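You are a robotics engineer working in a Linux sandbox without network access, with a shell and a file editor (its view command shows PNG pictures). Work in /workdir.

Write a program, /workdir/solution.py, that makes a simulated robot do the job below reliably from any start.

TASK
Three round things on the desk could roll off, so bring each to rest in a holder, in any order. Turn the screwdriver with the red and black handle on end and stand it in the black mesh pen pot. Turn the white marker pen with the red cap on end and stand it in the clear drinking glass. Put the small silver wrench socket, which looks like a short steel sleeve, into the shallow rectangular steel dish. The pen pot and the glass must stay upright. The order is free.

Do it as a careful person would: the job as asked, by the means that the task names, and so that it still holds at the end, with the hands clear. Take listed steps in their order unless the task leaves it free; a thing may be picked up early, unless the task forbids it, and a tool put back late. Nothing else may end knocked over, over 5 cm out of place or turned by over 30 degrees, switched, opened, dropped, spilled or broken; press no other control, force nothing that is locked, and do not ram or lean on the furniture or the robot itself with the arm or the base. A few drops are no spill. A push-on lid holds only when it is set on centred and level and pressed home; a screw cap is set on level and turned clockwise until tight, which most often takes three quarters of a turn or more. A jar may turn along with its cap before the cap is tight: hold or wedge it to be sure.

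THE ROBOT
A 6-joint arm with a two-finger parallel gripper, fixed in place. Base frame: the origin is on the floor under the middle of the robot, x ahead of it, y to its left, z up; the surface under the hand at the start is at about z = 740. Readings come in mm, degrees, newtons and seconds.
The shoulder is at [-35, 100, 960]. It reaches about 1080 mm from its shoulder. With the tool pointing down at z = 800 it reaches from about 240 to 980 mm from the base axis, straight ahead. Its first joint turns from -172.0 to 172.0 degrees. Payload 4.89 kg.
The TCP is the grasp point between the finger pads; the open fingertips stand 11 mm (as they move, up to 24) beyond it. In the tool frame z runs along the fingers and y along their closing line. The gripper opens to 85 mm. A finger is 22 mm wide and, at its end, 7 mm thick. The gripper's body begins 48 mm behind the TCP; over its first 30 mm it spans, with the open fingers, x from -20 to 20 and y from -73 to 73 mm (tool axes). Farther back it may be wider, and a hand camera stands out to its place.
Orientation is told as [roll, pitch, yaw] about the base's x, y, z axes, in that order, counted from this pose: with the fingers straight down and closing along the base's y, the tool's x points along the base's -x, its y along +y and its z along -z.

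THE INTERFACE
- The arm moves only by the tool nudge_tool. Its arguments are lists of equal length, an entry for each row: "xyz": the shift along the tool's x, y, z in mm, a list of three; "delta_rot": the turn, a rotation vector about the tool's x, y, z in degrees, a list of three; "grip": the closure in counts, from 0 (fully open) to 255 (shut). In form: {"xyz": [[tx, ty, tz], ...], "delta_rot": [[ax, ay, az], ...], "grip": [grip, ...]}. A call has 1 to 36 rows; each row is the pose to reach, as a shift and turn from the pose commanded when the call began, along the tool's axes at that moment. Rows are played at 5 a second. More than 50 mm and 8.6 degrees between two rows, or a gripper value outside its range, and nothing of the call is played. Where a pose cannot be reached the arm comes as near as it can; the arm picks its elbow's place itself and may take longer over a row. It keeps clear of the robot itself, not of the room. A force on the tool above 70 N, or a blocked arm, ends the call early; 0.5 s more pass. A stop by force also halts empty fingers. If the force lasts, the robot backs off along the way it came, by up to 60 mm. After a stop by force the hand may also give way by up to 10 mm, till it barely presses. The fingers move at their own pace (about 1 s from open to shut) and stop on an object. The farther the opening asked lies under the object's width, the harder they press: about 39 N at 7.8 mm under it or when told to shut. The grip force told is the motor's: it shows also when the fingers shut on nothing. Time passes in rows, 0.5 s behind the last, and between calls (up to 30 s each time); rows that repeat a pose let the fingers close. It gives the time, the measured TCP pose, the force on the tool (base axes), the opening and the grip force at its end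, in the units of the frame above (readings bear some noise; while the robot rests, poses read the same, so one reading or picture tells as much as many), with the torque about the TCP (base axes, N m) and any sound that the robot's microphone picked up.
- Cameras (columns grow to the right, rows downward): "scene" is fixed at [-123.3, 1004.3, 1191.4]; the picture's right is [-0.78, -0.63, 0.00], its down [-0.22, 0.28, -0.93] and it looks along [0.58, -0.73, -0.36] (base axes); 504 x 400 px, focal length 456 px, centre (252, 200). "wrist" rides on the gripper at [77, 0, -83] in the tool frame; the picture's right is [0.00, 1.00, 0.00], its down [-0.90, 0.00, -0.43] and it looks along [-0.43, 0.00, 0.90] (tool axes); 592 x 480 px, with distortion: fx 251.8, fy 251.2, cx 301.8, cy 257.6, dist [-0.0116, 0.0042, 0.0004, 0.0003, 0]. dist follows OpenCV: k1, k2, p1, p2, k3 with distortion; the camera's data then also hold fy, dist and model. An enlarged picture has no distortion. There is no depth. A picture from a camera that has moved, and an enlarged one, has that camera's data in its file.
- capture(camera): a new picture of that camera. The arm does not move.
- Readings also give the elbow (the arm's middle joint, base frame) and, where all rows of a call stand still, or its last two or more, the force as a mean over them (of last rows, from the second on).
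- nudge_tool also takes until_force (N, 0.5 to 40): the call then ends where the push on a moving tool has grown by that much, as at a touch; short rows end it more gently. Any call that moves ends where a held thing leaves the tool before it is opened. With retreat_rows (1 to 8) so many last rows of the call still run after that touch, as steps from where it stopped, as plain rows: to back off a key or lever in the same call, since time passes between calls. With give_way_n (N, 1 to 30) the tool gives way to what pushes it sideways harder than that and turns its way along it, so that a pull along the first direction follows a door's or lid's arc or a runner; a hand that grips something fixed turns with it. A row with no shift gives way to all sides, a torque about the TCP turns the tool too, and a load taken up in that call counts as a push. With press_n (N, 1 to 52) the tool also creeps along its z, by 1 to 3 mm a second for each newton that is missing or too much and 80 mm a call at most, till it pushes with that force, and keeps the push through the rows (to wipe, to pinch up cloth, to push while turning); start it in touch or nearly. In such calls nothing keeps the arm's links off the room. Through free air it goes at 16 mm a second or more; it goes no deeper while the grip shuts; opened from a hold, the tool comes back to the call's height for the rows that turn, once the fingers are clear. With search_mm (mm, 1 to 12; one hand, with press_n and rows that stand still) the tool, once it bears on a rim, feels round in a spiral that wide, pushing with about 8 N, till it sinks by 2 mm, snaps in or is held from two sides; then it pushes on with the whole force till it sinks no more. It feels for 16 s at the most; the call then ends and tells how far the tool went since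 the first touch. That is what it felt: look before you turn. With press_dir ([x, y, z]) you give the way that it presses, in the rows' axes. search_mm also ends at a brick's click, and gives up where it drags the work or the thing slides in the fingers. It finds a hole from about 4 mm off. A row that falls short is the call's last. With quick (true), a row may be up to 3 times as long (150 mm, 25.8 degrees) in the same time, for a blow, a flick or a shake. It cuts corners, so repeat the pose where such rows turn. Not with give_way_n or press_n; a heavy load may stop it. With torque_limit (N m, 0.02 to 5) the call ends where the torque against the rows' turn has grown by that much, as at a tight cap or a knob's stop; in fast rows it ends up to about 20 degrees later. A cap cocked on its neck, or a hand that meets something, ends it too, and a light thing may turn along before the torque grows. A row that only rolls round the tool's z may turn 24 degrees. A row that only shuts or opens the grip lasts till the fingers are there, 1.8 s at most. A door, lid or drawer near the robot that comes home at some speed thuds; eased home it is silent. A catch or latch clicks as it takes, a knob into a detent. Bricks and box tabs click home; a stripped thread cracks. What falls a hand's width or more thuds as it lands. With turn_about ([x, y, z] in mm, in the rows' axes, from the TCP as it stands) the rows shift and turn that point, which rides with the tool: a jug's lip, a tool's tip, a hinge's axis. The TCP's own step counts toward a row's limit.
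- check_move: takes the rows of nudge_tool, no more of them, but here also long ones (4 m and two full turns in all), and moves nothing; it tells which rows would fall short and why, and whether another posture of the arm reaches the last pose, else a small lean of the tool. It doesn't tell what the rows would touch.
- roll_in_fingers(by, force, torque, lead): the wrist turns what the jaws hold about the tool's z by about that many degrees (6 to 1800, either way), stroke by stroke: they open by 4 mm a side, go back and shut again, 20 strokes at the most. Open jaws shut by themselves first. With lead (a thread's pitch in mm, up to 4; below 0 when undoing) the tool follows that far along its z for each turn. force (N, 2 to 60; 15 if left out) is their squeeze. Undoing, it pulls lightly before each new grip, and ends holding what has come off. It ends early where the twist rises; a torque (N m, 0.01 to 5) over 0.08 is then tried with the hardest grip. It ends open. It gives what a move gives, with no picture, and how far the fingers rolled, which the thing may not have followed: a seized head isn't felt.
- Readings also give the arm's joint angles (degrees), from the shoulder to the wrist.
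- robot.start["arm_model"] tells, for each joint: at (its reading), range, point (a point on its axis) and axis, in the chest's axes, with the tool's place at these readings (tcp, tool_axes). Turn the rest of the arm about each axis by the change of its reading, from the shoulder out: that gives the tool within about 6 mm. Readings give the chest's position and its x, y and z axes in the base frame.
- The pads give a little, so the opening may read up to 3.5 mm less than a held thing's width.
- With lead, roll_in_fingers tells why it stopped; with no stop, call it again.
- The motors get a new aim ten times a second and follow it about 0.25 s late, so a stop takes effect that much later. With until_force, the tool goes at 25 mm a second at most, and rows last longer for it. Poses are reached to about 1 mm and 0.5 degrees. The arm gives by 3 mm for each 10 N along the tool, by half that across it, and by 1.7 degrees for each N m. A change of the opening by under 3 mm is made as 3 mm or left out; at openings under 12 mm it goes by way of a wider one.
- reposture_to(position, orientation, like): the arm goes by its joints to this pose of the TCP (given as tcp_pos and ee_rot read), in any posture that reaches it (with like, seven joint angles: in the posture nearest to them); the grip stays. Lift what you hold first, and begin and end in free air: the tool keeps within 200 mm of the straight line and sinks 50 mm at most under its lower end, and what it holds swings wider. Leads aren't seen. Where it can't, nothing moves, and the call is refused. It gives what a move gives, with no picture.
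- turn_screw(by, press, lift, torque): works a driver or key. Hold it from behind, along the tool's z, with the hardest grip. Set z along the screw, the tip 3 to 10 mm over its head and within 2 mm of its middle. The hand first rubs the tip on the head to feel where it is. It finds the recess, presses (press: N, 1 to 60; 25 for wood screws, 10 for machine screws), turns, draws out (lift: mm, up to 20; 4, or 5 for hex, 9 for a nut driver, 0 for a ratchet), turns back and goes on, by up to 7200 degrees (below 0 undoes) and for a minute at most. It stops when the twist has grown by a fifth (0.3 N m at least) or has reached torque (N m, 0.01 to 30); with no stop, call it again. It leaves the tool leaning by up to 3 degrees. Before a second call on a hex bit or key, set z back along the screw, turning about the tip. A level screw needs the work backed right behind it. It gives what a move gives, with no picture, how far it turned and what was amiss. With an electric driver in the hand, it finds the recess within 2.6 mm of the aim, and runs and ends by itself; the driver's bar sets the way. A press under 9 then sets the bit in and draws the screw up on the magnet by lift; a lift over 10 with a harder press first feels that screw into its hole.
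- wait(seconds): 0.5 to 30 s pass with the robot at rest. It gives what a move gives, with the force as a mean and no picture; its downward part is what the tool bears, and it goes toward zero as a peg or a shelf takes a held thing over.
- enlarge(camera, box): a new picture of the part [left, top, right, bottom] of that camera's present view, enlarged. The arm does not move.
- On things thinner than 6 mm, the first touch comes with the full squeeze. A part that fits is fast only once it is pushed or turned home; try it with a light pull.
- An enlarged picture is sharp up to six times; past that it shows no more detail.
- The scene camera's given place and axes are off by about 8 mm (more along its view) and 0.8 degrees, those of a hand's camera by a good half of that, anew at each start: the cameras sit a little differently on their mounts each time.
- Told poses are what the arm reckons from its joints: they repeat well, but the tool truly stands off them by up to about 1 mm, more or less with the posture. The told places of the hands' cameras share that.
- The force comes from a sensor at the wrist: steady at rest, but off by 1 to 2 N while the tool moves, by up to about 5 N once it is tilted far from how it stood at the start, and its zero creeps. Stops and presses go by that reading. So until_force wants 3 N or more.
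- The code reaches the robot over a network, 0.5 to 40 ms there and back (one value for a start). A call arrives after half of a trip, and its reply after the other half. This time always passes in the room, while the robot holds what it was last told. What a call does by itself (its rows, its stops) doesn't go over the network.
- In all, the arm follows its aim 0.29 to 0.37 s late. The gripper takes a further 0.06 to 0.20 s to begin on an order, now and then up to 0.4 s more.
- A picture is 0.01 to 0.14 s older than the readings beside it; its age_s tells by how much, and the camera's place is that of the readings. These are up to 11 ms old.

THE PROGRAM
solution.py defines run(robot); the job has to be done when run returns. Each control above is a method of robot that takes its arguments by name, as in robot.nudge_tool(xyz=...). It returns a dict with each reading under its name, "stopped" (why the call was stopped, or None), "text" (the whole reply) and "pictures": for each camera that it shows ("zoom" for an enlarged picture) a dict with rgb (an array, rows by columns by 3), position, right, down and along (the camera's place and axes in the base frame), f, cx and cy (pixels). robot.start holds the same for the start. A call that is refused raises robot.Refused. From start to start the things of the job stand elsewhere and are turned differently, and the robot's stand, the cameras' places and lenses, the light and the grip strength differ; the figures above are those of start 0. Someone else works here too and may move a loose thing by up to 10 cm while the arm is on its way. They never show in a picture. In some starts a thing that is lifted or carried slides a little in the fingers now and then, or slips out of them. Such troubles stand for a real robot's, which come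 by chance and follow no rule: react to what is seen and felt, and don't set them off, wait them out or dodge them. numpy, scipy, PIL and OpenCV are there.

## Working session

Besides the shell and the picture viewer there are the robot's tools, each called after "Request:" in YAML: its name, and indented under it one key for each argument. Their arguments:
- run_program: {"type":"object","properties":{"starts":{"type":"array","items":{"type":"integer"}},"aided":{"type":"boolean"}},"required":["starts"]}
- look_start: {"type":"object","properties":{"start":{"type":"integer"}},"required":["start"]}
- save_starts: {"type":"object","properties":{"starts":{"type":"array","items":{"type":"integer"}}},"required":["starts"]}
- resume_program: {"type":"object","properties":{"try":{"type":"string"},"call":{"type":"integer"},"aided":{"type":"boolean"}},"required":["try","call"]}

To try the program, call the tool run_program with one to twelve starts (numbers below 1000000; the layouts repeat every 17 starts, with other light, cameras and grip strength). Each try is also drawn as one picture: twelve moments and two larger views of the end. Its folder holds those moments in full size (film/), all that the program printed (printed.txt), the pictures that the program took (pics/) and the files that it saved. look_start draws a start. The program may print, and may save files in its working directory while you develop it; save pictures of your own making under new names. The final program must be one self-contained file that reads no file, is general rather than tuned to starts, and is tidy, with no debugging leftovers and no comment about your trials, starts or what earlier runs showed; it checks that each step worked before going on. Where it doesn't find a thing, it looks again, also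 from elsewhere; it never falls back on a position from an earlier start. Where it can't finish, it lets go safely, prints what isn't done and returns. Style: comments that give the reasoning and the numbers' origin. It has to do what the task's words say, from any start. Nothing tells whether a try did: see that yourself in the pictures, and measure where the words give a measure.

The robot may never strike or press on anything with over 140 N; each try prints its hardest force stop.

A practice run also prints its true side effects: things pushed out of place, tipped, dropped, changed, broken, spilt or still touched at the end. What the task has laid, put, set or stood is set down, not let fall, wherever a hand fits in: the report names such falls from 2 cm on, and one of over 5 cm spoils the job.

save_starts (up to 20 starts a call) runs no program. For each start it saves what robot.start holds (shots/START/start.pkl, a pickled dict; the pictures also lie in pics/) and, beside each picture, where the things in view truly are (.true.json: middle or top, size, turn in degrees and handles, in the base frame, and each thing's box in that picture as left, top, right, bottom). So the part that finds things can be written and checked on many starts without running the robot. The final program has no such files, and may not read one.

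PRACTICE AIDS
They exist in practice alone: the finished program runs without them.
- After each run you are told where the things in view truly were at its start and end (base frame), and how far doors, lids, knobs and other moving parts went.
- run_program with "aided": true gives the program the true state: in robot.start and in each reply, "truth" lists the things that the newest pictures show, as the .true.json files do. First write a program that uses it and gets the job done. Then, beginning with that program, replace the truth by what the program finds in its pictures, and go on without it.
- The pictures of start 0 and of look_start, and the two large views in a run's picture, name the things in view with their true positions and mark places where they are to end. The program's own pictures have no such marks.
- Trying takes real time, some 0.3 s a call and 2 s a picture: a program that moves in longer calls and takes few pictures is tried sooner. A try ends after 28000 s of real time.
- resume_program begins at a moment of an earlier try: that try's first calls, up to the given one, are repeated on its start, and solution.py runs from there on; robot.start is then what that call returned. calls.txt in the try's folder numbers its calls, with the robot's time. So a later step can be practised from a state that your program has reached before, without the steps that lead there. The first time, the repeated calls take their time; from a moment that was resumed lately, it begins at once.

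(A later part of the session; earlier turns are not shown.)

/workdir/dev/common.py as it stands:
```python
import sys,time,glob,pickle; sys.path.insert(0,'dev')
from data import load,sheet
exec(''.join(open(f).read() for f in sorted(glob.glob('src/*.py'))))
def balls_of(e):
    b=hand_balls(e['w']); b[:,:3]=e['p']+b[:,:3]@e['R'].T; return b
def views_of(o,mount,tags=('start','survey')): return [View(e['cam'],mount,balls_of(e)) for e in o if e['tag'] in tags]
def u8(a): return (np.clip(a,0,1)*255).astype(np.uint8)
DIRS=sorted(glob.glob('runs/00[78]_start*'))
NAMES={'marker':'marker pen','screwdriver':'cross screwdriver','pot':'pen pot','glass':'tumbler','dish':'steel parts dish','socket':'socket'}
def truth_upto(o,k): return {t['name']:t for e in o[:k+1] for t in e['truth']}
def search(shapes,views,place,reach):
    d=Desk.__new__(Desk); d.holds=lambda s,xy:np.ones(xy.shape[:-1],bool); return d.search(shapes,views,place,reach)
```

```bash
cd /workdir; cat dev/src_v1/*.py > solution.py; python -c "import ast;ast.parse(open('solution.py').read())" && wc -l solution.py; awk 'length>120' solution.py | wc -l; cat dev/r1.py; cat dev/log.py; cat dev/p1.py
```

```text
1407 solution.py
0
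exec(open('dev/log.py').read())
from multiprocessing import Pool
def one(d):
    cv2.setNumThreads(1); L=log(d); out=[]; last={}
    for name in RODS:
        ks=[k for k,e in enumerate(L) if e['call']=='capture' and f'inspect({name})' in e['stack']]
        for a,b in zip(ks[0::2],ks[1::2]):
            t=L[b]['truth'][name]; W=[view_of(L,a),view_of(L,b)]; v=W[1]
            ray=v.axes@unit(np.array([0,-.28,1])); c=v.eye+ray*(DESK-v.eye[2])/ray[2]
            key=(name,tuple(t['centre']),tuple(np.round(c[:2]/40)))
            if key in last: continue
            last[key]=1
            r=rod_in_space(name,W,c); near=distance(c[:2],np.array(t['centre'][:2]))
            if r is None: out.append((name,d[-1],b,near,t['centre'][2],None)); continue
            f,ax,sc,p=r; mid=f+ax*(67.5 if name=='marker' else 102); e=mid-t['centre']; h=heading(t['yaw'])
            out.append((name,d[-1],b,near,t['centre'][2],sc,e@h,e@np.cross(UP,h),e[2],np.degrees(np.arcsin(ax[2])),p[:,2]-DESK,distance(*p)))
    return out
R=sum(Pool(2).map(one,sorted(glob.glob('runs/022_*'))),[]); pickle.dump(R,open('dev/r1.pkl','wb'))
for n in RODS:
    T=[r for r in R if r[0]==n and r[3]<130]; F=[r for r in T if r[4]<758 and r[5] is not None and np.hypot(r[6],r[7])<20]
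    print(n,len(T),'flat found',len(F),'score',np.round(np.sort([r[5][0] for r in F])[[0,1,2,3,len(F)//2]],2),'second',np.round(max(r[5][1] for r in F if len(r[5])>1),2))
    A=np.array([[*r[6:10],*r[10],r[11]] for r in F]); print('  along side z tilt h1 h2 d: mean',A.mean(0).round(1),'sd',A.std(0).round(1),'max',np.abs(A-A.mean(0)).max(0).round(1))
    for r in R:
        if r[0]==n and not any(r is x for x in F): print('  ',r[1:3],round(r[3]),r[4],r[5] is not None and (np.round(r[5][:2],2),np.round(r[6:10]),np.round(r[10])))
exec(open('dev/common.py').read())
def log(d):
    L=pickle.load(open(d+'/log.pkl','rb'))
    for e in L:
        if 'cam' in e: e['cam']['rgb']=cv2.imdecode(e['cam']['rgb'],1)
    return L
def view_of(L,k):
    e=L[k]; w=None
    if e['call']=='enlarge':
        j=max(i for i in range(k) if L[i]['call']=='capture'); w=view_of(L,j).white
    return View(e['cam'],e['mount'],e['hidden'],w)
def shown(L,k,mask=True):
    v=view_of(L,k); im=L[k]['cam']['rgb'].copy()
    if mask: im[(v.free-cv2.erode(v.free,np.ones((3,3))))>0]=(0,255,0)
    cv2.putText(im,f"{L[k]['n']} {L[k]['stack'][1]} {L[k]['stack'][2]}",(4,18),0,.6,(255,0,255),2); return im
def part_scores(s,views,step=1.):
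    g=Grid(s.place,s.shape.radius+20,step); spin=np.exp(1j*np.radians(s.yaw)); out=[]
    for p in s.shape.parts:
        m=blur(fuse(views,g,p.feature,p.height),1/step); c=(p.points*spin+complex(*(s.place[:2]-g.corner)))/step
        out.append(f"{p.feature.__name__[:4]}{(ndimage.map_coordinates(m,[c.imag,c.real],order=1)@p.weights(spin)).real:.2f}")
    return ' '.join(out)
def true_sighting(e,n,shape=None):
    t=e['truth'][n]; return Sighting(shape or SHAPES[n][0],np.r_[t['centre'][:2],DESK],t['yaw'],1)
def sweep_views(L):
    m=L[-1]['mount']; return [View(e['cam'],m,e['hidden']) for e in L[:22] if e['call']=='capture' and e['stack'][1]=='sweep']
def desk_of(L):
    V=sweep_views(L); desk=Desk(V)
    for n,(p,y,s) in [e for e in L if e['things']][0]['things'].items(): desk.things[n]=Sighting(SHAPES[n][0],p,y,s)
    desk.carve(V); return desk
exec(open('dev/log.py').read())
from multiprocessing import Pool
def state(L,desk,k):
    e=L[k]; desk.things={n:Sighting(SHAPES[n][0],p,y,s) for n,(p,y,s) in e['things'].items()}
    t=[t for t in TASKS if t.thing==e['task']][0]
    desk.filled={u.holder:[w] for u,w in zip(TASKS[:TASKS.index(t)],(Wall(0,0,10,35),Wall(0,0,52,150)))}
    for u in TASKS[:TASKS.index(t)]: desk.things.pop(u.thing,None)
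    return t
def one(d):
    cv2.setNumThreads(1); L=log(d); desk=desk_of(L); out=[]
    for k,e in enumerate(L[:260]):
        if e['call']=='capture' and e['stack'][1].startswith('take'):
            t=state(L,desk,k); c,g,_=best_grip(desk,t,grips(desk.things[t.thing].shape)[0])
            moved=''
            if c>DETOUR:
                try: g,rest=plan_grip(desk,t); moved='M' if distance(place_of(rest),desk.things[t.thing].place)>1 or not np.allclose(rest,desk.things[t.thing].frame) else 'd'
                except DeadEnd: moved='X'
            out.append((t.thing,round(float(c),1),moved,d[5:],k))
    return out
if __name__=='__main__':
    R=sum(Pool(2).map(one,sorted(glob.glob('runs/01[6789]_*'))+['runs/020_start120']),[])
    for n in ('socket','marker','screwdriver'):
        c=sorted([r for r in R if r[0]==n],key=lambda r:r[1]); print(n,len(c),'median',c[len(c)//2][1],[r[1:] for r in c if r[1]>3.5])
```

Request:
run_program:
  starts: [200,201,202,203,204,205,206,207,208,209,210,211]

```text
start 200: the program ran to its end; ended at 284 s after 159 calls; force stops 0; side effects: none; picture: runs/023_start200/film.png
truly, at the start (base frame, mm): cross screwdriver middle [712.0, 158.0, 755.0], turned 142.0 degrees; pen pot middle [517.0, 366.0, 789.0], turned 127.0 degrees; marker pen middle [340.0, 735.0, 749.0], turned 168.0 degrees; tumbler middle [446.0, 568.0, 786.0], turned -113.0 degrees; socket middle [722.0, 356.0, 754.0], turned 34.0 degrees; steel parts dish middle [954.0, 179.0, 750.0], turned 28.0 degrees
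truly, at the end (base frame, mm): cross screwdriver middle [523.0, 357.0, 845.0], turned -45.0 degrees; pen pot middle [517.0, 366.0, 789.0], turned 127.0 degrees; marker pen middle [435.0, 570.0, 812.0], turned 163.0 degrees; tumbler middle [446.0, 568.0, 786.0], turned -113.0 degrees; socket middle [954.0, 178.0, 757.0], turned 33.0 degrees; steel parts dish middle [954.0, 179.0, 750.0], turned 28.0 degrees; kitchen scale tare button middle [597.0, 646.0, 759.0], slid to -0.0 (shut 0.0, open 2.0); transmitter power switch middle [769.0, 564.0, 790.0], slid to 0.0 (shut 0.0, open 10.0); throttle stick middle [757.0, 612.0, 806.0], turned to -26.0 degrees (shut -26.0, open 26.0); radio transmitter middle [802.0, 589.0, 768.0], turned -45.0 degrees; elevator stick middle [834.0, 555.0, 810.0], turned to 0.0 degrees (shut 0.0, open 26.0); rudder gimbal middle [767.0, 622.0, 777.0], turned to 0.0 degrees (shut 0.0, open 26.0)
truly, parts that move: throttle stick turns from -26 (shut) to 26 (open) degrees: -26 at the start, -26 to -26 on the way, -26 at the end; aileron gimbal turns from 0 (shut) to 26 (open) degrees: 0 at the start, 0 to 0 on the way, 0 at the end; rudder gimbal turns from 0 (shut) to 26 (open) degrees: 0 at the start, 0 to 0 on the way, 0 at the end; checker step key slides from 0 (shut) to 2 (open) mm: -0 at the start, -0 to -0 on the way, -0 at the end; kitchen scale tare button slides from 0 (shut) to 2 (open) mm: -0 at the start, -0 to -0 on the way, -0 at the end; transmitter power switch slides from 0 (shut) to 10 (open) mm: 0 at the start, 0 to 0 on the way, 0 at the end; elevator stick turns from 0 (shut) to 26 (open) degrees: 0 at the start, 0 to 0 on the way, 0 at the end; motor hold switch turns from -18 (shut) to 18 (open) degrees: 18 at the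 start, 18 to 18 on the way, 18 at the end

start 201: the program ran to its end; ended at 313 s after 179 calls; force stops 0; side effects: none; picture: runs/023_start201/film.png
truly, at the start (base frame, mm): cross screwdriver middle [813.0, 242.0, 755.0], turned -13.0 degrees; pen pot middle [496.0, 328.0, 789.0], turned 113.0 degrees; marker pen middle [315.0, 531.0, 749.0], turned 33.0 degrees; tumbler middle [492.0, 544.0, 786.0], turned 3.0 degrees; socket middle [636.0, 458.0, 754.0], turned -20.0 degrees; steel parts dish middle [869.0, 37.0, 750.0], turned 27.0 degrees
truly, at the end (base frame, mm): cross screwdriver middle [498.0, 322.0, 845.0], turned -49.0 degrees; pen pot middle [496.0, 328.0, 789.0], turned 113.0 degrees; marker pen middle [512.0, 544.0, 816.0], turned 7.0 degrees; tumbler middle [492.0, 544.0, 786.0], turned 3.0 degrees; socket middle [868.0, 37.0, 757.0], turned -41.0 degrees; steel parts dish middle [869.0, 37.0, 750.0], turned 27.0 degrees; kitchen scale tare button middle [597.0, 576.0, 759.0], slid to -0.0 (shut 0.0, open 2.0); transmitter power switch middle [769.0, 493.0, 790.0], slid to 0.0 (shut 0.0, open 10.0); throttle stick middle [757.0, 541.0, 806.0], turned to -26.0 degrees (shut -26.0, open 26.0); radio transmitter middle [802.0, 519.0, 768.0], turned -45.0 degrees; rudder gimbal middle [767.0, 551.0, 777.0], turned to 0.0 degrees (shut 0.0, open 26.0); elevator stick middle [834.0, 484.0, 810.0], turned to 0.0 degrees (shut 0.0, open 26.0)
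truly, parts that move: aileron gimbal turns from 0 (shut) to 26 (open) degrees: 0 at the start, 0 to 0 on the way, 0 at the end; rudder gimbal turns from 0 (shut) to 26 (open) degrees: 0 at the start, 0 to 0 on the way, 0 at the end; transmitter power switch slides from 0 (shut) to 10 (open) mm: 0 at the start, 0 to 0 on the way, 0 at the end; elevator stick turns from 0 (shut) to 26 (open) degrees: 0 at the start, 0 to 0 on the way, 0 at the end; checker step key slides from 0 (shut) to 2 (open) mm: -0 at the start, -0 to -0 on the way, -0 at the end; motor hold switch turns from -18 (shut) to 18 (open) degrees: 18 at the start, 18 to 18 on the way, 18 at the end; steel box latch turns from 0 (shut) to 110 (open) degrees: -0 at the start, -0 to -0 on the way, -0 at the end; kitchen scale tare button slides from 0 (shut) to 2 (open) mm: -0 at the start, -0 to -0 on the way, -0 at the end

start 202: the program ran to its end; ended at 353 s after 200 calls; force stops 0; side effects: none; picture: runs/023_start202/film.png
truly, at the start (base frame, mm): cross screwdriver middle [729.0, 425.0, 755.0], turned -54.0 degrees; pen pot middle [578.0, 382.0, 789.0], turned 131.0 degrees; marker pen middle [339.0, 559.0, 749.0], turned 117.0 degrees; tumbler middle [368.0, 680.0, 786.0], turned -141.0 degrees; socket middle [721.0, 296.0, 754.0], turned -18.0 degrees; steel parts dish middle [945.0, 143.0, 750.0], turned -43.0 degrees
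truly, at the end (base frame, mm): cross screwdriver middle [575.0, 390.0, 845.0], turned 95.0 degrees; pen pot middle [578.0, 382.0, 789.0], turned 131.0 degrees; marker pen middle [384.0, 669.0, 817.0], turned 144.0 degrees; tumbler middle [368.0, 680.0, 786.0], turned -141.0 degrees; socket middle [943.0, 143.0, 757.0], turned -98.0 degrees; steel parts dish middle [945.0, 143.0, 750.0], turned -43.0 degrees; transmitter power switch middle [769.0, 564.0, 790.0], slid to 0.0 (shut 0.0, open 10.0); throttle stick middle [757.0, 612.0, 806.0], turned to -26.0 degrees (shut -26.0, open 26.0); elevator stick middle [834.0, 555.0, 810.0], turned to 0.0 degrees (shut 0.0, open 26.0); kitchen scale tare button middle [597.0, 646.0, 759.0], slid to -0.0 (shut 0.0, open 2.0); radio transmitter middle [802.0, 589.0, 768.0], turned -45.0 degrees; aileron gimbal middle [834.0, 555.0, 777.0], turned to 0.0 degrees (shut 0.0, open 26.0); rudder gimbal middle [767.0, 622.0, 777.0], turned to 0.0 degrees (shut 0.0, open 26.0); checker step key middle [919.0, 371.0, 759.0], slid to -0.0 (shut 0.0, open 2.0); cell checker middle [912.0, 403.0, 749.0], turned -45.0 degrees; motor hold switch middle [880.0, 574.0, 804.0], turned to 18.0 degrees (shut -18.0, open 18.0)
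truly, parts that move: transmitter power switch slides from 0 (shut) to 10 (open) mm: 0 at the start, 0 to 0 on the way, 0 at the end; elevator stick turns from 0 (shut) to 26 (open) degrees: 0 at the start, 0 to 0 on the way, 0 at the end; throttle stick turns from -26 (shut) to 26 (open) degrees: -26 at the start, -26 to -26 on the way, -26 at the end; aileron gimbal turns from 0 (shut) to 26 (open) degrees: 0 at the start, 0 to 0 on the way, 0 at the end; rudder gimbal turns from 0 (shut) to 26 (open) degrees: 0 at the start, 0 to 0 on the way, 0 at the end; checker step key slides from 0 (shut) to 2 (open) mm: -0 at the start, -0 to -0 on the way, -0 at the end; kitchen scale tare button slides from 0 (shut) to 2 (open) mm: -0 at the start, -0 to -0 on the way, -0 at the end; motor hold switch turns from -18 (shut) to 18 (open) degrees: 18 at the start, 18 to 18 on the way, 18 at the end

start 203: the program ran to its end; ended at 293 s after 166 calls; force stops 0; side effects: none; picture: runs/023_start203/film.png
truly, at the start (base frame, mm): cross screwdriver middle [762.0, 395.0, 755.0], turned -41.0 degrees; pen pot middle [631.0, 276.0, 789.0], turned -89.0 degrees; marker pen middle [303.0, 704.0, 749.0], turned -154.0 degrees; tumbler middle [319.0, 576.0, 786.0], turned -133.0 degrees; socket middle [897.0, 221.0, 754.0], turned -43.0 degrees; steel parts dish middle [925.0, 102.0, 750.0], turned -65.0 degrees
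truly, at the end (base frame, mm): cross screwdriver middle [630.0, 283.0, 845.0], turned 85.0 degrees; pen pot middle [631.0, 276.0, 789.0], turned -88.0 degrees; marker pen middle [299.0, 579.0, 817.0], turned 172.0 degrees; tumbler middle [319.0, 576.0, 786.0], turned -133.0 degrees; socket middle [927.0, 100.0, 757.0], turned -81.0 degrees; steel parts dish middle [925.0, 102.0, 750.0], turned -65.0 degrees; transmitter power switch middle [804.0, 528.0, 790.0], slid to 0.0 (shut 0.0, open 10.0); elevator stick middle [869.0, 520.0, 810.0], turned to 0.0 degrees (shut 0.0, open 26.0); checker step key middle [955.0, 335.0, 759.0], slid to -0.0 (shut 0.0, open 2.0); throttle stick middle [793.0, 576.0, 806.0], turned to -26.0 degrees (shut -26.0, open 26.0); radio transmitter middle [837.0, 554.0, 768.0], turned -45.0 degrees; cell checker middle [948.0, 368.0, 749.0], turned -45.0 degrees; aileron gimbal middle [869.0, 520.0, 777.0], turned to 0.0 degrees (shut 0.0, open 26.0)
truly, parts that move: elevator stick turns from 0 (shut) to 26 (open) degrees: 0 at the start, 0 to 0 on the way, 0 at the end; throttle stick turns from -26 (shut) to 26 (open) degrees: -26 at the start, -26 to -26 on the way, -26 at the end; aileron gimbal turns from 0 (shut) to 26 (open) degrees: 0 at the start, 0 to 0 on the way, 0 at the end; rudder gimbal turns from 0 (shut) to 26 (open) degrees: 0 at the start, 0 to 0 on the way, 0 at the end; transmitter power switch slides from 0 (shut) to 10 (open) mm: 0 at the start, 0 to 0 on the way, 0 at the end; checker step key slides from 0 (shut) to 2 (open) mm: -0 at the start, -0 to -0 on the way, -0 at the end; motor hold switch turns from -18 (shut) to 18 (open) degrees: 18 at the start, 18 to 18 on the way, 18 at the end; kitchen scale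 tare button slides from 0 (shut) to 2 (open) mm: -0 at the start, -0 to -0 on the way, -0 at the end

start 204: the program ran to its end; ended at 341 s after 197 calls; force stops 0; side effects: none; picture: runs/023_start204/film.png
truly, at the start (base frame, mm): cross screwdriver middle [842.0, 315.0, 755.0], turned -23.0 degrees; pen pot middle [553.0, 386.0, 789.0], turned -15.0 degrees; marker pen middle [298.0, 610.0, 749.0], turned 143.0 degrees; tumbler middle [470.0, 472.0, 786.0], turned -144.0 degrees; socket middle [794.0, 193.0, 754.0], turned -18.0 degrees; steel parts dish middle [964.0, 168.0, 750.0], turned -150.0 degrees
truly, at the end (base frame, mm): cross screwdriver middle [537.0, 403.0, 844.0], turned 127.0 degrees; pen pot middle [553.0, 386.0, 789.0], turned -15.0 degrees; marker pen middle [450.0, 476.0, 818.0], turned 168.0 degrees; tumbler middle [470.0, 472.0, 786.0], turned -144.0 degrees; socket middle [963.0, 169.0, 757.0], turned -20.0 degrees; steel parts dish middle [964.0, 168.0, 750.0], turned -150.0 degrees; kitchen scale tare button middle [597.0, 647.0, 759.0], slid to -0.0 (shut 0.0, open 2.0); transmitter power switch middle [768.0, 564.0, 790.0], slid to 0.0 (shut 0.0, open 10.0); throttle stick middle [757.0, 612.0, 806.0], turned to -26.0 degrees (shut -26.0, open 26.0); radio transmitter middle [801.0, 590.0, 768.0], turned -45.0 degrees; elevator stick middle [833.0, 555.0, 810.0], turned to 0.0 degrees (shut 0.0, open 26.0); rudder gimbal middle [767.0, 622.0, 777.0], turned to 0.0 degrees (shut 0.0, open 26.0); aileron gimbal middle [833.0, 555.0, 777.0], turned to 0.0 degrees (shut 0.0, open 26.0); kitchen scale middle [618.0, 746.0, 749.0], turned -45.0 degrees
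truly, parts that move: elevator stick turns from 0 (shut) to 26 (open) degrees: 0 at the start, 0 to 0 on the way, 0 at the end; throttle stick turns from -26 (shut) to 26 (open) degrees: -26 at the start, -26 to -26 on the way, -26 at the end; aileron gimbal turns from 0 (shut) to 26 (open) degrees: 0 at the start, 0 to 0 on the way, 0 at the end; rudder gimbal turns from 0 (shut) to 26 (open) degrees: 0 at the start, 0 to 0 on the way, 0 at the end; checker step key slides from 0 (shut) to 2 (open) mm: -0 at the start, -0 to -0 on the way, -0 at the end; kitchen scale tare button slides from 0 (shut) to 2 (open) mm: -0 at the start, -0 to -0 on the way, -0 at the end; transmitter power switch slides from 0 (shut) to 10 (open) mm: 0 at the start, 0 to 0 on the way, 0 at the end; motor hold switch turns from -18 (shut) to 18 (open) degrees: 18 at the start, 18 to 18 on the way, 18 at the end

start 205: the program ran to its end; ended at 326 s after 183 calls; force stops 0; side effects: none; picture: runs/023_start205/film.png
truly, at the start (base frame, mm): cross screwdriver middle [902.0, 250.0, 755.0], turned -49.0 degrees; pen pot middle [569.0, 333.0, 789.0], turned 21.0 degrees; marker pen middle [419.0, 628.0, 749.0], turned 64.0 degrees; tumbler middle [482.0, 491.0, 786.0], turned 48.0 degrees; socket middle [651.0, 488.0, 754.0], turned -116.0 degrees; steel parts dish middle [857.0, 143.0, 750.0], turned -12.0 degrees
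truly, at the end (base frame, mm): cross screwdriver middle [575.0, 329.0, 845.0], turned -46.0 degrees; pen pot middle [569.0, 333.0, 789.0], turned 21.0 degrees; marker pen middle [483.0, 470.0, 817.0], turned -78.0 degrees; tumbler middle [482.0, 491.0, 786.0], turned 48.0 degrees; socket middle [858.0, 142.0, 757.0], turned -133.0 degrees; steel parts dish middle [857.0, 143.0, 750.0], turned -12.0 degrees; transmitter power switch middle [769.0, 564.0, 790.0], slid to 0.0 (shut 0.0, open 10.0); kitchen scale tare button middle [597.0, 646.0, 759.0], slid to -0.0 (shut 0.0, open 2.0); throttle stick middle [757.0, 612.0, 806.0], turned to -26.0 degrees (shut -26.0, open 26.0); elevator stick middle [834.0, 555.0, 810.0], turned to 0.0 degrees (shut 0.0, open 26.0); radio transmitter middle [802.0, 589.0, 768.0], turned -45.0 degrees; rudder gimbal middle [767.0, 622.0, 777.0], turned to 0.0 degrees (shut 0.0, open 26.0); aileron gimbal middle [834.0, 555.0, 777.0], turned to 0.0 degrees (shut 0.0, open 26.0)
truly, parts that move: checker step key slides from 0 (shut) to 2 (open) mm: -0 at the start, -0 to -0 on the way, -0 at the end; elevator stick turns from 0 (shut) to 26 (open) degrees: 0 at the start, 0 to 0 on the way, 0 at the end; throttle stick turns from -26 (shut) to 26 (open) degrees: -26 at the start, -26 to -26 on the way, -26 at the end; aileron gimbal turns from 0 (shut) to 26 (open) degrees: 0 at the start, 0 to 0 on the way, 0 at the end; motor hold switch turns from -18 (shut) to 18 (open) degrees: 18 at the start, 18 to 18 on the way, 18 at the end; rudder gimbal turns from 0 (shut) to 26 (open) degrees: 0 at the start, 0 to 0 on the way, 0 at the end; kitchen scale tare button slides from 0 (shut) to 2 (open) mm: -0 at the start, -0 to -0 on the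 way, -0 at the end; transmitter power switch slides from 0 (shut) to 10 (open) mm: 0 at the start, 0 to 0 on the way, 0 at the end

start 206: the program ran to its end; ended at 294 s after 177 calls; force stops 0; side effects: none; picture: runs/023_start206/film.png
truly, at the start (base frame, mm): cross screwdriver middle [785.0, 247.0, 755.0], turned -69.0 degrees; pen pot middle [499.0, 472.0, 789.0], turned 99.0 degrees; marker pen middle [132.0, 764.0, 749.0], turned -136.0 degrees; tumbler middle [303.0, 566.0, 786.0], turned -38.0 degrees; socket middle [561.0, 406.0, 754.0], turned -10.0 degrees; steel parts dish middle [629.0, 339.0, 750.0], turned -119.0 degrees
truly, at the end (base frame, mm): cross screwdriver middle [477.0, 426.0, 845.0], turned 106.0 degrees; pen pot middle [481.0, 422.0, 789.0], turned 99.0 degrees; marker pen middle [283.0, 572.0, 817.0], turned 169.0 degrees; tumbler middle [303.0, 566.0, 786.0], turned -38.0 degrees; socket middle [627.0, 339.0, 757.0], turned -20.0 degrees; steel parts dish middle [629.0, 339.0, 750.0], turned -119.0 degrees; transmitter power switch middle [698.0, 564.0, 790.0], slid to 0.0 (shut 0.0, open 10.0); kitchen scale tare button middle [526.0, 646.0, 759.0], slid to -0.0 (shut 0.0, open 2.0); throttle stick middle [687.0, 612.0, 806.0], turned to -26.0 degrees (shut -26.0, open 26.0); elevator stick middle [763.0, 555.0, 810.0], turned to 0.0 degrees (shut 0.0, open 26.0); radio transmitter middle [731.0, 589.0, 768.0], turned -45.0 degrees; rudder gimbal middle [697.0, 622.0, 777.0], turned to 0.0 degrees (shut 0.0, open 26.0); aileron gimbal middle [763.0, 555.0, 777.0], turned to 0.0 degrees (shut 0.0, open 26.0); motor hold switch middle [809.0, 574.0, 804.0], turned to 18.0 degrees (shut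 -18.0, open 18.0)
truly, parts that move: checker step key slides from 0 (shut) to 2 (open) mm: -0 at the start, -0 to -0 on the way, -0 at the end; elevator stick turns from 0 (shut) to 26 (open) degrees: 0 at the start, 0 to 0 on the way, 0 at the end; aileron gimbal turns from 0 (shut) to 26 (open) degrees: 0 at the start, 0 to 0 on the way, 0 at the end; throttle stick turns from -26 (shut) to 26 (open) degrees: -26 at the start, -26 to -26 on the way, -26 at the end; motor hold switch turns from -18 (shut) to 18 (open) degrees: 18 at the start, 18 to 18 on the way, 18 at the end; rudder gimbal turns from 0 (shut) to 26 (open) degrees: 0 at the start, 0 to 0 on the way, 0 at the end; transmitter power switch slides from 0 (shut) to 10 (open) mm: 0 at the start, 0 to 0 on the way, 0 at the end; kitchen scale tare button slides from 0 (shut) to 2 (open) mm: -0 at the start, -0 to -0 on the way, -0 at the end

start 207: the program ran to its end; ended at 309 s after 172 calls; force stops 0; side effects: none; picture: runs/023_start207/film.png
truly, at the start (base frame, mm): cross screwdriver middle [557.0, 283.0, 755.0], turned -136.0 degrees; pen pot middle [514.0, 419.0, 789.0], turned -56.0 degrees; marker pen middle [252.0, 645.0, 749.0], turned 104.0 degrees; tumbler middle [394.0, 578.0, 786.0], turned -10.0 degrees; socket middle [387.0, 328.0, 754.0], turned 40.0 degrees; steel parts dish middle [761.0, 95.0, 750.0], turned 145.0 degrees; kitchen scale tare button middle [526.0, 576.0, 759.0], slid to -0.0 (shut 0.0, open 2.0)
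truly, at the end (base frame, mm): cross screwdriver middle [510.0, 427.0, 845.0], turned 105.0 degrees; pen pot middle [514.0, 419.0, 789.0], turned -56.0 degrees; marker pen middle [414.0, 583.0, 817.0], turned 15.0 degrees; tumbler middle [394.0, 578.0, 786.0], turned -10.0 degrees; socket middle [760.0, 95.0, 757.0], turned -9.0 degrees; steel parts dish middle [761.0, 95.0, 750.0], turned 145.0 degrees; transmitter power switch middle [698.0, 493.0, 790.0], slid to 0.0 (shut 0.0, open 10.0); throttle stick middle [687.0, 541.0, 806.0], turned to -26.0 degrees (shut -26.0, open 26.0); kitchen scale tare button middle [526.0, 576.0, 759.0], slid to -0.0 (shut 0.0, open 2.0); elevator stick middle [763.0, 484.0, 810.0], turned to 0.0 degrees (shut 0.0, open 26.0); radio transmitter middle [731.0, 519.0, 768.0], turned -45.0 degrees; rudder gimbal middle [697.0, 551.0, 777.0], turned to 0.0 degrees (shut 0.0, open 26.0); aileron gimbal middle [763.0, 484.0, 777.0], turned to 0.0 degrees (shut 0.0, open 26.0); motor hold switch middle [809.0, 504.0, 804.0], turned to 18.0 degrees (shut -18.0, open 18.0); kitchen scale middle [548.0, 675.0, 749.0], turned -45.0 degrees; steel box latch middle [717.0, 689.0, 817.0], turned to -0.0 degrees (shut 0.0, open 110.0)
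truly, parts that move: kitchen scale tare button slides from 0 (shut) to 2 (open) mm: -0 at the start, -0 to -0 on the way, -0 at the end; elevator stick turns from 0 (shut) to 26 (open) degrees: 0 at the start, 0 to 0 on the way, 0 at the end; aileron gimbal turns from 0 (shut) to 26 (open) degrees: 0 at the start, 0 to 0 on the way, 0 at the end; throttle stick turns from -26 (shut) to 26 (open) degrees: -26 at the start, -26 to -26 on the way, -26 at the end; rudder gimbal turns from 0 (shut) to 26 (open) degrees: 0 at the start, 0 to 0 on the way, 0 at the end; transmitter power switch slides from 0 (shut) to 10 (open) mm: 0 at the start, 0 to 0 on the way, 0 at the end; checker step key slides from 0 (shut) to 2 (open) mm: -0 at the start, -0 to -0 on the way, -0 at the end; motor hold switch turns from -18 (shut) to 18 (open) degrees: 18 at the start, 18 to 18 on the way, 18 at the end

start 208: the program ran to its end; ended at 314 s after 180 calls; force stops 0; side effects: none; picture: runs/023_start208/film.png
truly, at the start (base frame, mm): cross screwdriver middle [877.0, 143.0, 755.0], turned 154.0 degrees; pen pot middle [409.0, 388.0, 789.0], turned -142.0 degrees; marker pen middle [309.0, 581.0, 749.0], turned 152.0 degrees; tumbler middle [510.0, 293.0, 786.0], turned 106.0 degrees; socket middle [635.0, 320.0, 754.0], turned -132.0 degrees; steel parts dish middle [749.0, 46.0, 750.0], turned 67.0 degrees
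truly, at the end (base frame, mm): cross screwdriver middle [404.0, 394.0, 845.0], turned 96.0 degrees; pen pot middle [409.0, 388.0, 789.0], turned -142.0 degrees; marker pen middle [510.0, 281.0, 812.0], turned 82.0 degrees; tumbler middle [510.0, 293.0, 786.0], turned 106.0 degrees; socket middle [748.0, 45.0, 757.0], turned -161.0 degrees; steel parts dish middle [749.0, 46.0, 750.0], turned 67.0 degrees; kitchen scale tare button middle [561.0, 540.0, 759.0], slid to -0.0 (shut 0.0, open 2.0); throttle stick middle [722.0, 506.0, 806.0], turned to -26.0 degrees (shut -26.0, open 26.0); transmitter power switch middle [733.0, 458.0, 790.0], slid to 0.0 (shut 0.0, open 10.0); kitchen scale middle [583.0, 640.0, 749.0], turned -45.0 degrees; rudder gimbal middle [732.0, 516.0, 777.0], turned to 0.0 degrees (shut 0.0, open 26.0); radio transmitter middle [766.0, 484.0, 768.0], turned -45.0 degrees
truly, parts that move: elevator stick turns from 0 (shut) to 26 (open) degrees: 0 at the start, 0 to 0 on the way, 0 at the end; throttle stick turns from -26 (shut) to 26 (open) degrees: -26 at the start, -26 to -26 on the way, -26 at the end; aileron gimbal turns from 0 (shut) to 26 (open) degrees: 0 at the start, 0 to 0 on the way, 0 at the end; rudder gimbal turns from 0 (shut) to 26 (open) degrees: 0 at the start, 0 to 0 on the way, 0 at the end; kitchen scale tare button slides from 0 (shut) to 2 (open) mm: -0 at the start, -0 to -0 on the way, -0 at the end; transmitter power switch slides from 0 (shut) to 10 (open) mm: 0 at the start, 0 to 0 on the way, 0 at the end; checker step key slides from 0 (shut) to 2 (open) mm: -0 at the start, -0 to -0 on the way, -0 at the end; motor hold switch turns from -18 (shut) to 18 (open) degrees: 18 at the start, 18 to 18 on the way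, 18 at the end

start 209: the program ran to its end; ended at 282 s after 161 calls; force stops 0; side effects: none; picture: runs/023_start209/film.png
truly, at the start (base frame, mm): cross screwdriver middle [619.0, 236.0, 755.0], turned -137.0 degrees; pen pot middle [582.0, 364.0, 789.0], turned 96.0 degrees; marker pen middle [277.0, 612.0, 749.0], turned 105.0 degrees; tumbler middle [384.0, 529.0, 786.0], turned -169.0 degrees; socket middle [513.0, 457.0, 754.0], turned -26.0 degrees; steel parts dish middle [695.0, 73.0, 750.0], turned 50.0 degrees
truly, at the end (base frame, mm): cross screwdriver middle [580.0, 373.0, 845.0], turned 93.0 degrees; pen pot middle [582.0, 364.0, 789.0], turned 96.0 degrees; marker pen middle [396.0, 528.0, 812.0], turned 1.0 degrees; tumbler middle [384.0, 529.0, 786.0], turned -169.0 degrees; socket middle [697.0, 74.0, 757.0], turned -46.0 degrees; steel parts dish middle [695.0, 73.0, 750.0], turned 50.0 degrees; transmitter power switch middle [698.0, 493.0, 790.0], slid to 0.0 (shut 0.0, open 10.0); throttle stick middle [686.0, 541.0, 806.0], turned to -26.0 degrees (shut -26.0, open 26.0); elevator stick middle [763.0, 485.0, 810.0], turned to 0.0 degrees (shut 0.0, open 26.0); radio transmitter middle [731.0, 519.0, 768.0], turned -45.0 degrees; aileron gimbal middle [763.0, 485.0, 777.0], turned to 0.0 degrees (shut 0.0, open 26.0); rudder gimbal middle [696.0, 551.0, 777.0], turned to 0.0 degrees (shut 0.0, open 26.0); motor hold switch middle [809.0, 504.0, 804.0], turned to 18.0 degrees (shut -18.0, open 18.0); kitchen scale tare button middle [526.0, 576.0, 759.0], slid to -0.0 (shut 0.0, open 2.0); checker step key middle [848.0, 300.0, 759.0], slid to -0.0 (shut 0.0, open 2.0); cell checker middle [841.0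, 333.0, 749.0], turned -45.0 degrees
truly, parts that move: aileron gimbal turns from 0 (shut) to 26 (open) degrees: 0 at the start, 0 to 0 on the way, 0 at the end; throttle stick turns from -26 (shut) to 26 (open) degrees: -26 at the start, -26 to -26 on the way, -26 at the end; rudder gimbal turns from 0 (shut) to 26 (open) degrees: 0 at the start, 0 to 0 on the way, 0 at the end; kitchen scale tare button slides from 0 (shut) to 2 (open) mm: -0 at the start, -0 to -0 on the way, -0 at the end; elevator stick turns from 0 (shut) to 26 (open) degrees: 0 at the start, 0 to 0 on the way, 0 at the end; transmitter power switch slides from 0 (shut) to 10 (open) mm: 0 at the start, 0 to 0 on the way, 0 at the end; checker step key slides from 0 (shut) to 2 (open) mm: -0 at the start, -0 to -0 on the way, -0 at the end; motor hold switch turns from -18 (shut) to 18 (open) degrees: 18 at the start, 18 to 18 on the way, 18 at the end

start 210: the program ran to its end; ended at 310 s after 176 calls; force stops 0; side effects: none; picture: runs/023_start210/film.png
truly, at the start (base frame, mm): cross screwdriver middle [753.0, 258.0, 755.0], turned -75.0 degrees; pen pot middle [482.0, 291.0, 789.0], turned -46.0 degrees; marker pen middle [203.0, 667.0, 749.0], turned -32.0 degrees; tumbler middle [426.0, 540.0, 786.0], turned 20.0 degrees; socket middle [693.0, 35.0, 754.0], turned -55.0 degrees; steel parts dish middle [635.0, 141.0, 750.0], turned 109.0 degrees
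truly, at the end (base frame, mm): cross screwdriver middle [480.0, 298.0, 845.0], turned 86.0 degrees; pen pot middle [482.0, 291.0, 789.0], turned -46.0 degrees; marker pen middle [446.0, 545.0, 817.0], turned 11.0 degrees; tumbler middle [426.0, 540.0, 786.0], turned 20.0 degrees; socket middle [636.0, 143.0, 757.0], turned -31.0 degrees; steel parts dish middle [635.0, 141.0, 750.0], turned 109.0 degrees; transmitter power switch middle [698.0, 493.0, 790.0], slid to 0.0 (shut 0.0, open 10.0); throttle stick middle [687.0, 541.0, 806.0], turned to -26.0 degrees (shut -26.0, open 26.0); elevator stick middle [763.0, 484.0, 810.0], turned to 0.0 degrees (shut 0.0, open 26.0); radio transmitter middle [731.0, 519.0, 768.0], turned -45.0 degrees; aileron gimbal middle [763.0, 484.0, 777.0], turned to 0.0 degrees (shut 0.0, open 26.0); rudder gimbal middle [697.0, 551.0, 777.0], turned to 0.0 degrees (shut 0.0, open 26.0)
truly, parts that move: elevator stick turns from 0 (shut) to 26 (open) degrees: 0 at the start, 0 to 0 on the way, 0 at the end; aileron gimbal turns from 0 (shut) to 26 (open) degrees: 0 at the start, 0 to 0 on the way, 0 at the end; throttle stick turns from -26 (shut) to 26 (open) degrees: -26 at the start, -26 to -26 on the way, -26 at the end; rudder gimbal turns from 0 (shut) to 26 (open) degrees: 0 at the start, 0 to 0 on the way, 0 at the end; servo horn turns from -70 (shut) to 70 (open) degrees: 22 at the start, 22 to 22 on the way, 22 at the end; transmitter power switch slides from 0 (shut) to 10 (open) mm: 0 at the start, 0 to 0 on the way, 0 at the end; checker step key slides from 0 (shut) to 2 (open) mm: -0 at the start, -0 to -0 on the way, -0 at the end; motor hold switch turns from -18 (shut) to 18 (open) degrees: 18 at the start, 18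 to 18 on the way, 18 at the end

start 211: the program ran to its end; ended at 466 s after 283 calls; force stops 0; side effects: none; picture: runs/023_start211/film.png
truly, at the start (base frame, mm): cross screwdriver middle [886.0, 177.0, 755.0], turned 46.0 degrees; pen pot middle [619.0, 427.0, 789.0], turned 57.0 degrees; marker pen middle [399.0, 549.0, 749.0], turned 127.0 degrees; tumbler middle [528.0, 579.0, 786.0], turned 0.0 degrees; socket middle [575.0, 503.0, 754.0], turned 146.0 degrees; steel parts dish middle [762.0, 347.0, 750.0], turned 93.0 degrees; kitchen scale tare button middle [597.0, 646.0, 759.0], slid to -0.0 (shut 0.0, open 2.0)
truly, at the end (base frame, mm): cross screwdriver middle [636.0, 443.0, 844.0], turned 44.0 degrees; pen pot middle [619.0, 427.0, 789.0], turned 57.0 degrees; marker pen middle [539.0, 584.0, 812.0], turned 23.0 degrees; tumbler middle [528.0, 579.0, 786.0], turned 0.0 degrees; socket middle [764.0, 348.0, 757.0], turned 57.0 degrees; steel parts dish middle [762.0, 347.0, 750.0], turned 93.0 degrees; transmitter power switch middle [767.0, 569.0, 790.0], slid to 0.0 (shut 0.0, open 10.0); throttle stick middle [757.0, 618.0, 806.0], turned to -26.0 degrees (shut -26.0, open 26.0); kitchen scale tare button middle [597.0, 646.0, 759.0], slid to -0.0 (shut 0.0, open 2.0); elevator stick middle [832.0, 559.0, 810.0], turned to -0.1 degrees (shut 0.0, open 26.0); radio transmitter middle [801.0, 594.0, 768.0], turned -46.0 degrees; rudder gimbal middle [767.0, 627.0, 777.0], turned to -0.0 degrees (shut 0.0, open 26.0); aileron gimbal middle [832.0, 559.0, 777.0], turned to -0.0 degrees (shut 0.0, open 26.0); motor hold switch middle [879.0, 578.0, 804.0], turned to 18.0 degrees (shut -18.0, open 18.0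); kitchen scale middle [619.0, 746.0, 749.0], turned -45.0 degrees; cell checker middle [912.0, 403.0, 749.0], turned -45.0 degrees
truly, parts that move: kitchen scale tare button slides from 0 (shut) to 2 (open) mm: -0 at the start, -0 to -0 on the way, -0 at the end; transmitter power switch slides from 0 (shut) to 10 (open) mm: 0 at the start, 0 to 0 on the way, 0 at the end; checker step key slides from 0 (shut) to 2 (open) mm: -0 at the start, -0 to -0 on the way, -0 at the end; elevator stick turns from 0 (shut) to 26 (open) degrees: 0 at the start, -0.1 to 0 on the way, -0.1 at the end; throttle stick turns from -26 (shut) to 26 (open) degrees: -26 at the start, -26 to -26 on the way, -26 at the end; aileron gimbal turns from 0 (shut) to 26 (open) degrees: 0 at the start, 0 to 0 on the way, -0 at the end; motor hold switch turns from -18 (shut) to 18 (open) degrees: 18 at the start, 18 to 18 on the way, 18 at the end; rudder gimbal turns from 0 (shut) to 26 (open) degrees: 0 at the start, 0 to 0 on the way, -0 at the end
```

```bash
cd /workdir; ls runs/023_start211 runs/023_start211/pics | head -30; cat runs/023_start211/printed.txt; sed -n 100,290p runs/023_start211/calls.txt | cut -c1-150 | grep -v -e enlarge -e capture | head -150
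```

```text
runs/023_start211:
calls.txt
film
film.png
pics
printed.txt
solution.py

runs/023_start211/pics:
000_scene.json
000_scene.png
000_wrist.json
000_wrist.png
002_wrist.json
002_wrist.png
005_wrist.json
005_wrist.png
007_wrist.json
007_wrist.png
009_wrist.json
009_wrist.png
012_wrist.json
012_wrist.png
015_wrist.json
015_wrist.png
017_wrist.json
017_wrist.png
020_wrist.json
020_wrist.png
022_wrist.json
102 183.0 s nudge_tool
105 189.6 s nudge_tool
107 192.1 s nudge_tool
110 197.9 s nudge_tool
113 201.5 s nudge_tool
116 207.4 s nudge_tool
119 211.4 s nudge_tool
122 214.1 s nudge_tool
123 216.6 s nudge_tool
124 217.7 s nudge_tool
125 219.1 s nudge_tool
126 222.5 s nudge_tool
129 228.3 s nudge_tool
132 231.2 s nudge_tool
135 237.0 s nudge_tool
138 244.5 s nudge_tool
141 247.2 s nudge_tool
142 248.9 s nudge_tool
143 249.7 s nudge_tool
144 251.4 s nudge_tool
145 253.5 s nudge_tool
148 259.2 s nudge_tool
151 262.4 s nudge_tool
154 268.2 s nudge_tool
157 272.4 s nudge_tool
160 274.8 s nudge_tool
161 277.5 s nudge_tool
162 279.0 s nudge_tool
163 280.3 s nudge_tool
164 284.4 s nudge_tool
167 285.4 s nudge_tool
170 287.0 s nudge_tool
173 291.2 s nudge_tool
174 292.5 s nudge_tool
175 295.1 s nudge_tool
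176 296.0 s nudge_tool
177 297.7 s nudge_tool
178 301.0 s nudge_tool
181 306.8 s nudge_tool
184 311.3 s nudge_tool
187 317.0 s nudge_tool
190 319.9 s nudge_tool
193 325.8 s nudge_tool
196 329.6 s nudge_tool
200 332.2 s nudge_tool
201 335.1 s nudge_tool
202 336.6 s nudge_tool
203 338.0 s nudge_tool
204 343.2 s nudge_tool
207 345.4 s nudge_tool
210 349.0 s nudge_tool
213 355.0 s nudge_tool
214 356.3 s nudge_tool
215 358.8 s nudge_tool
216 359.6 s nudge_tool
217 361.3 s nudge_tool
218 364.6 s nudge_tool
221 370.6 s nudge_tool
224 373.7 s nudge_tool
227 379.4 s nudge_tool
230 383.6 s nudge_tool
233 389.3 s nudge_tool
236 393.3 s nudge_tool
239 396.1 s nudge_tool
240 399.0 s nudge_tool
241 400.2 s nudge_tool
242 401.5 s nudge_tool
243 405.0 s nudge_tool
246 407.4 s nudge_tool
249 411.8 s nudge_tool
252 418.2 s nudge_tool
253 419.5 s nudge_tool
254 420.8 s nudge_tool
255 423.3 s nudge_tool
256 424.6 s nudge_tool
257 426.3 s nudge_tool
258 429.8 s nudge_tool
261 435.6 s nudge_tool
264 437.8 s nudge_tool
267 444.2 s nudge_tool
268 445.6 s nudge_tool
271 450.1 s nudge_tool
274 455.8 s nudge_tool
277 459.0 s nudge_tool
280 465.4 s nudge_tool
281 466.3 s nudge_tool
```

View /workdir/runs/023_start211/film.png

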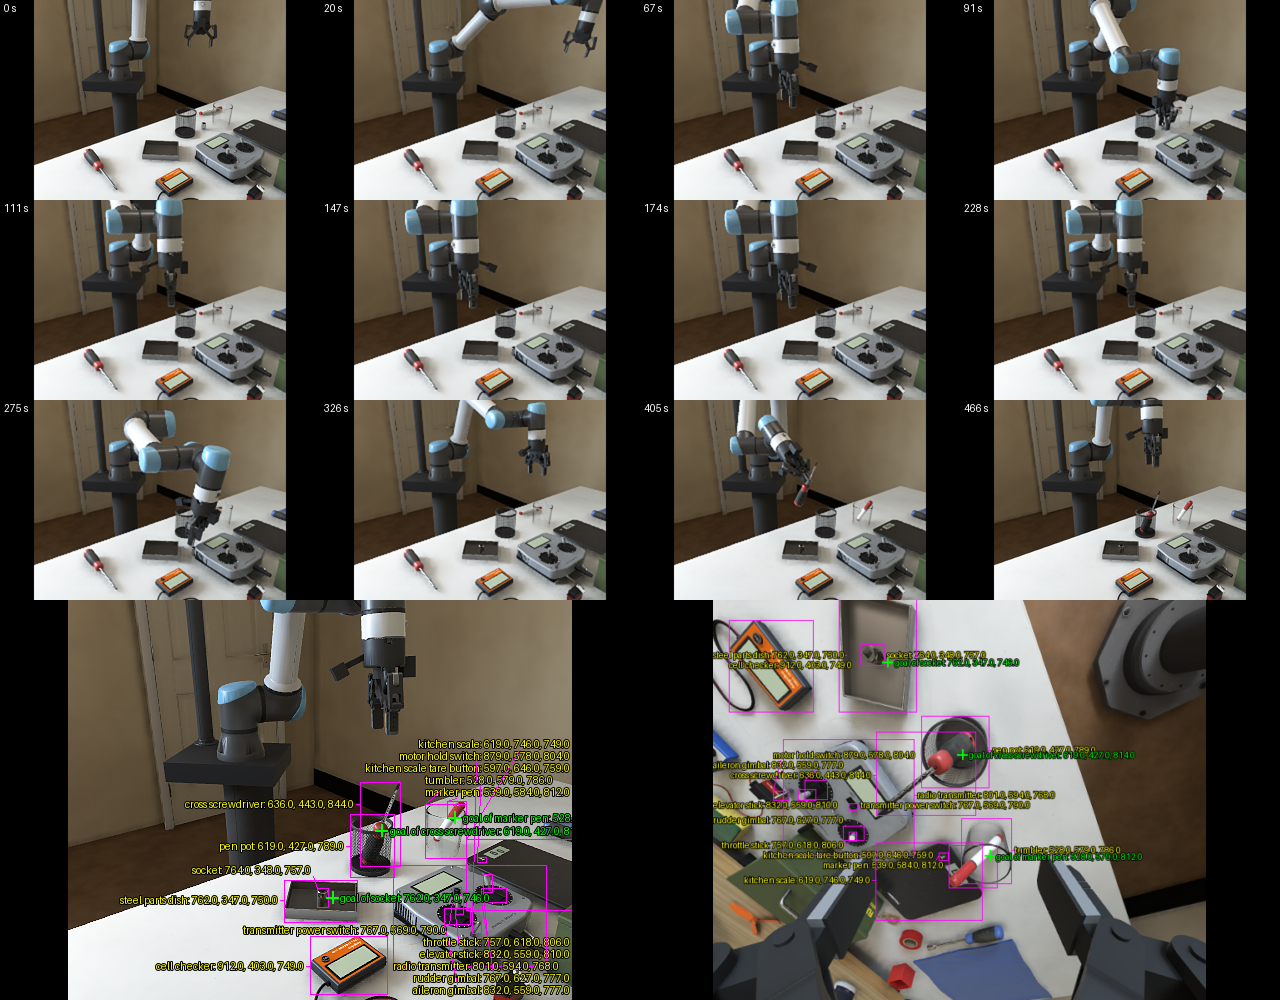

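```bash
cd /workdir; sed -n 1,175p runs/023_start211/calls.txt | awk '{printf "%s:%s:%s ", $1,$2,substr($4,1,3)}'; echo; ls runs/023_start211/pics | grep png | tr '\n' ' ' | cut -c1-2500
```

```text
1:4.7:nud 2:4.7:cap 3:7.0:nud 4:7.0:cap 5:9.3:nud 6:9.3:cap 7:11.6:nud 8:11.6:cap 9:13.9:nud 10:13.9:cap 11:20.2:nud 12:20.2:cap 13:22.9:nud 14:22.9:cap 15:25.6:nud 16:25.6:cap 17:28.3:nud 18:28.4:cap 19:31.0:nud 20:31.1:cap 21:61.4:nud 22:61.4:cap 23:61.4:enl 24:67.1:nud 25:67.1:cap 26:67.1:enl 27:71.3:nud 28:71.3:cap 29:71.4:enl 30:77.3:nud 31:77.3:cap 32:77.3:enl 33:85.6:nud 34:85.6:cap 35:85.7:enl 36:85.8:enl 37:85.9:enl 38:88.4:nud 39:91.1:nud 40:92.6:nud 41:94.1:nud 42:97.4:nud 43:98.9:wai 44:100.2:nud 45:101.0:nud 46:102.7:nud 47:105.0:nud 48:105.0:cap 49:105.0:enl 50:110.8:nud 51:110.8:cap 52:110.8:enl 53:113.6:nud 54:113.6:cap 55:113.6:enl 56:119.3:nud 57:119.3:cap 58:119.4:enl 59:122.3:nud 60:122.3:cap 61:122.3:enl 62:128.0:nud 63:128.0:cap 64:128.1:enl 65:131.9:nud 66:131.9:cap 67:132.0:enl 68:132.1:enl 69:134.6:nud 70:137.2:nud 71:138.1:nud 72:139.6:nud 73:141.4:nud 74:141.4:cap 75:141.5:enl 76:147.2:nud 77:147.2:cap 78:147.2:enl 79:150.2:nud 80:150.2:cap 81:150.2:enl 82:155.9:nud 83:155.9:cap 84:155.9:enl 85:159.9:nud 86:159.9:cap 87:160.0:enl 88:160.1:enl 89:162.6:nud 90:163.9:nud 91:164.7:nud 92:166.4:nud 93:168.5:nud 94:168.5:cap 95:168.5:enl 96:174.2:nud 97:174.2:cap 98:174.3:enl 99:177.3:nud 100:177.3:cap 101:177.3:enl 102:183.0:nud 103:183.1:cap 104:183.1:enl 105:189.6:nud 106:189.6:cap 107:192.1:nud 108:192.2:cap 109:192.2:enl 110:197.9:nud 111:197.9:cap 112:197.9:enl 113:201.5:nud 114:201.5:cap 115:201.6:enl 116:207.4:nud 117:207.4:cap 118:207.4:enl 119:211.4:nud 120:211.5:cap 121:211.5:enl 122:214.1:nud 123:216.6:nud 124:217.7:nud 125:219.1:nud 126:222.5:nud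 127:222.6:cap 128:222.6:enl 129:228.3:nud 130:228.3:cap 131:228.3:enl 132:231.2:nud 133:231.2:cap 134:231.3:enl 135:237.0:nud 136:237.0:cap 137:237.0:enl 138:244.5:nud 139:244.5:cap 140:244.5:enl 141:247.2:nud 142:248.9:nud 143:249.7:nud 144:251.4:nud 145:253.5:nud 146:253.5:cap 147:253.6:enl 148:259.2:nud 149:259.3:cap 150:259.3:enl 151:262.4:nud 152:262.4:cap 153:262.5:enl 154:268.2:nud 155:268.2:cap 156:268.2:enl 157:272.4:nud 158:272.4:cap 159:272.5:enl 160:274.8:nud 161:277.5:nud 162:279.0:nud 163:280.3:nud 164:284.4:nud 165:284.4:cap 166:284.4:enl 167:285.4:nud 168:285.4:cap 169:285.6:enl 170:287.0:nud 171:287.0:cap 172:287.2:enl 173:291.2:nud 174:292.5:nud 175:295.1:nud 
000_scene.png 000_wrist.png 002_wrist.png 005_wrist.png 007_wrist.png 009_wrist.png 012_wrist.png 015_wrist.png 017_wrist.png 020_wrist.png 022_wrist.png 025_wrist.png 028_wrist.png 029_zoom.png 032_wrist.png 033_zoom.png 035_wrist.png 036_zoom.png 039_wrist.png 040_zoom.png 043_wrist.png 044_zoom.png 045_zoom.png 046_zoom.png 060_wrist.png 061_zoom.png 064_wrist.png 065_zoom.png 067_wrist.png 068_zoom.png 071_wrist.png 072_zoom.png 074_wrist.png 075_zoom.png 078_wrist.png 079_zoom.png 081_wrist.png 082_zoom.png 083_zoom.png 090_wrist.png 091_zoom.png 094_wrist.png 095_zoom.png 097_wrist.png 098_zoom.png 101_wrist.png 102_zoom.png 104_wrist.png 105_zoom.png 106_zoom.png 113_wrist.png 114_zoom.png 117_wrist.png 118_zoom.png 120_wrist.png 121_zoom.png 123_wrist.png 124_zoom.png 127_wrist.png 129_wrist.png 130_zoom.png 132_wrist.png 133_zoom.png 136_wrist.png 137_zoom.png 139_wrist.png 140_zoom.png 142_wrist.png 143_zoom.png 150_wrist.png 151_zoom.png 154_wrist.png 155_zoom.png 157_wrist.png 158_zoom.png 160_wrist.png 161_zoom.png 164_wrist.png 165_zoom.png 171_wrist.png 172_zoom.png 175_wrist.png 176_zoom.png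 178_wrist.png 179_zoom.png 181_wrist.png 182_zoom.png 184_wrist.png 185_zoom.png 192_wrist.png 193_zoom.png 195_wrist.png 196_zoom.png 198_wrist.png 199_zoom.png 207_wrist.png 208_zoom.png 211_wrist.png 212_zoom.png 214_wrist.png 215_zoom.png 217_wrist.png 218_zoom.png 220_wrist.png 221_zoom.png 224_wrist.png 225_zoom.png 227_wrist.png 228_zoom.png 229_zoom.png 236_wrist.png 237_zoom.png 239_wrist.png 240_zoom.png 242_wrist.png 243_zoom.png 251_wrist.png 252_zoom.png 254_wrist.png 255_zoom.png 257_wrist.png 258_zoom.png 260_wrist.png 261_zoom.png 264_wrist.png 265_zoom.png 267_wrist.png 268_zoom.png 270_wrist.png 271_zoom.png 278_wrist.png 279_zoom.png 281_wrist.png 282_zoom.png 284_wrist.png 285_zoom.png 294_wrist.png 295_zoom.png 297_wrist.png 298_zoom.png 300_wrist.png 301_zoom.png 304_wrist.png 305_zoom.png 307_wrist.png 308_zoom.png 311_wrist.png 312_zoom.png 314_wrist.png 315_zoom.png 318_wrist.png 319_zoom.png 
```

```bash
cd /workdir; python - <<'E'
import cv2,numpy as np
ks=['044_zoom','072_zoom','075_zoom','081_wrist','082_zoom','102_zoom','105_zoom','124_zoom','127_wrist','140_zoom','142_wrist','143_zoom','161_zoom','164_wrist','182_zoom','184_wrist']
ims=[]
for k in ks:
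    im=cv2.imread(f'runs/023_start211/pics/{k}.png'); im=cv2.resize(im,(370,300)); cv2.putText(im,k,(4,18),0,.6,(255,0,255),2); ims.append(im)
cv2.imwrite('dev/out.png',np.vstack([np.hstack(ims[i:i+4]) for i in range(0,16,4)]))
E
```

```text
(no output)
```

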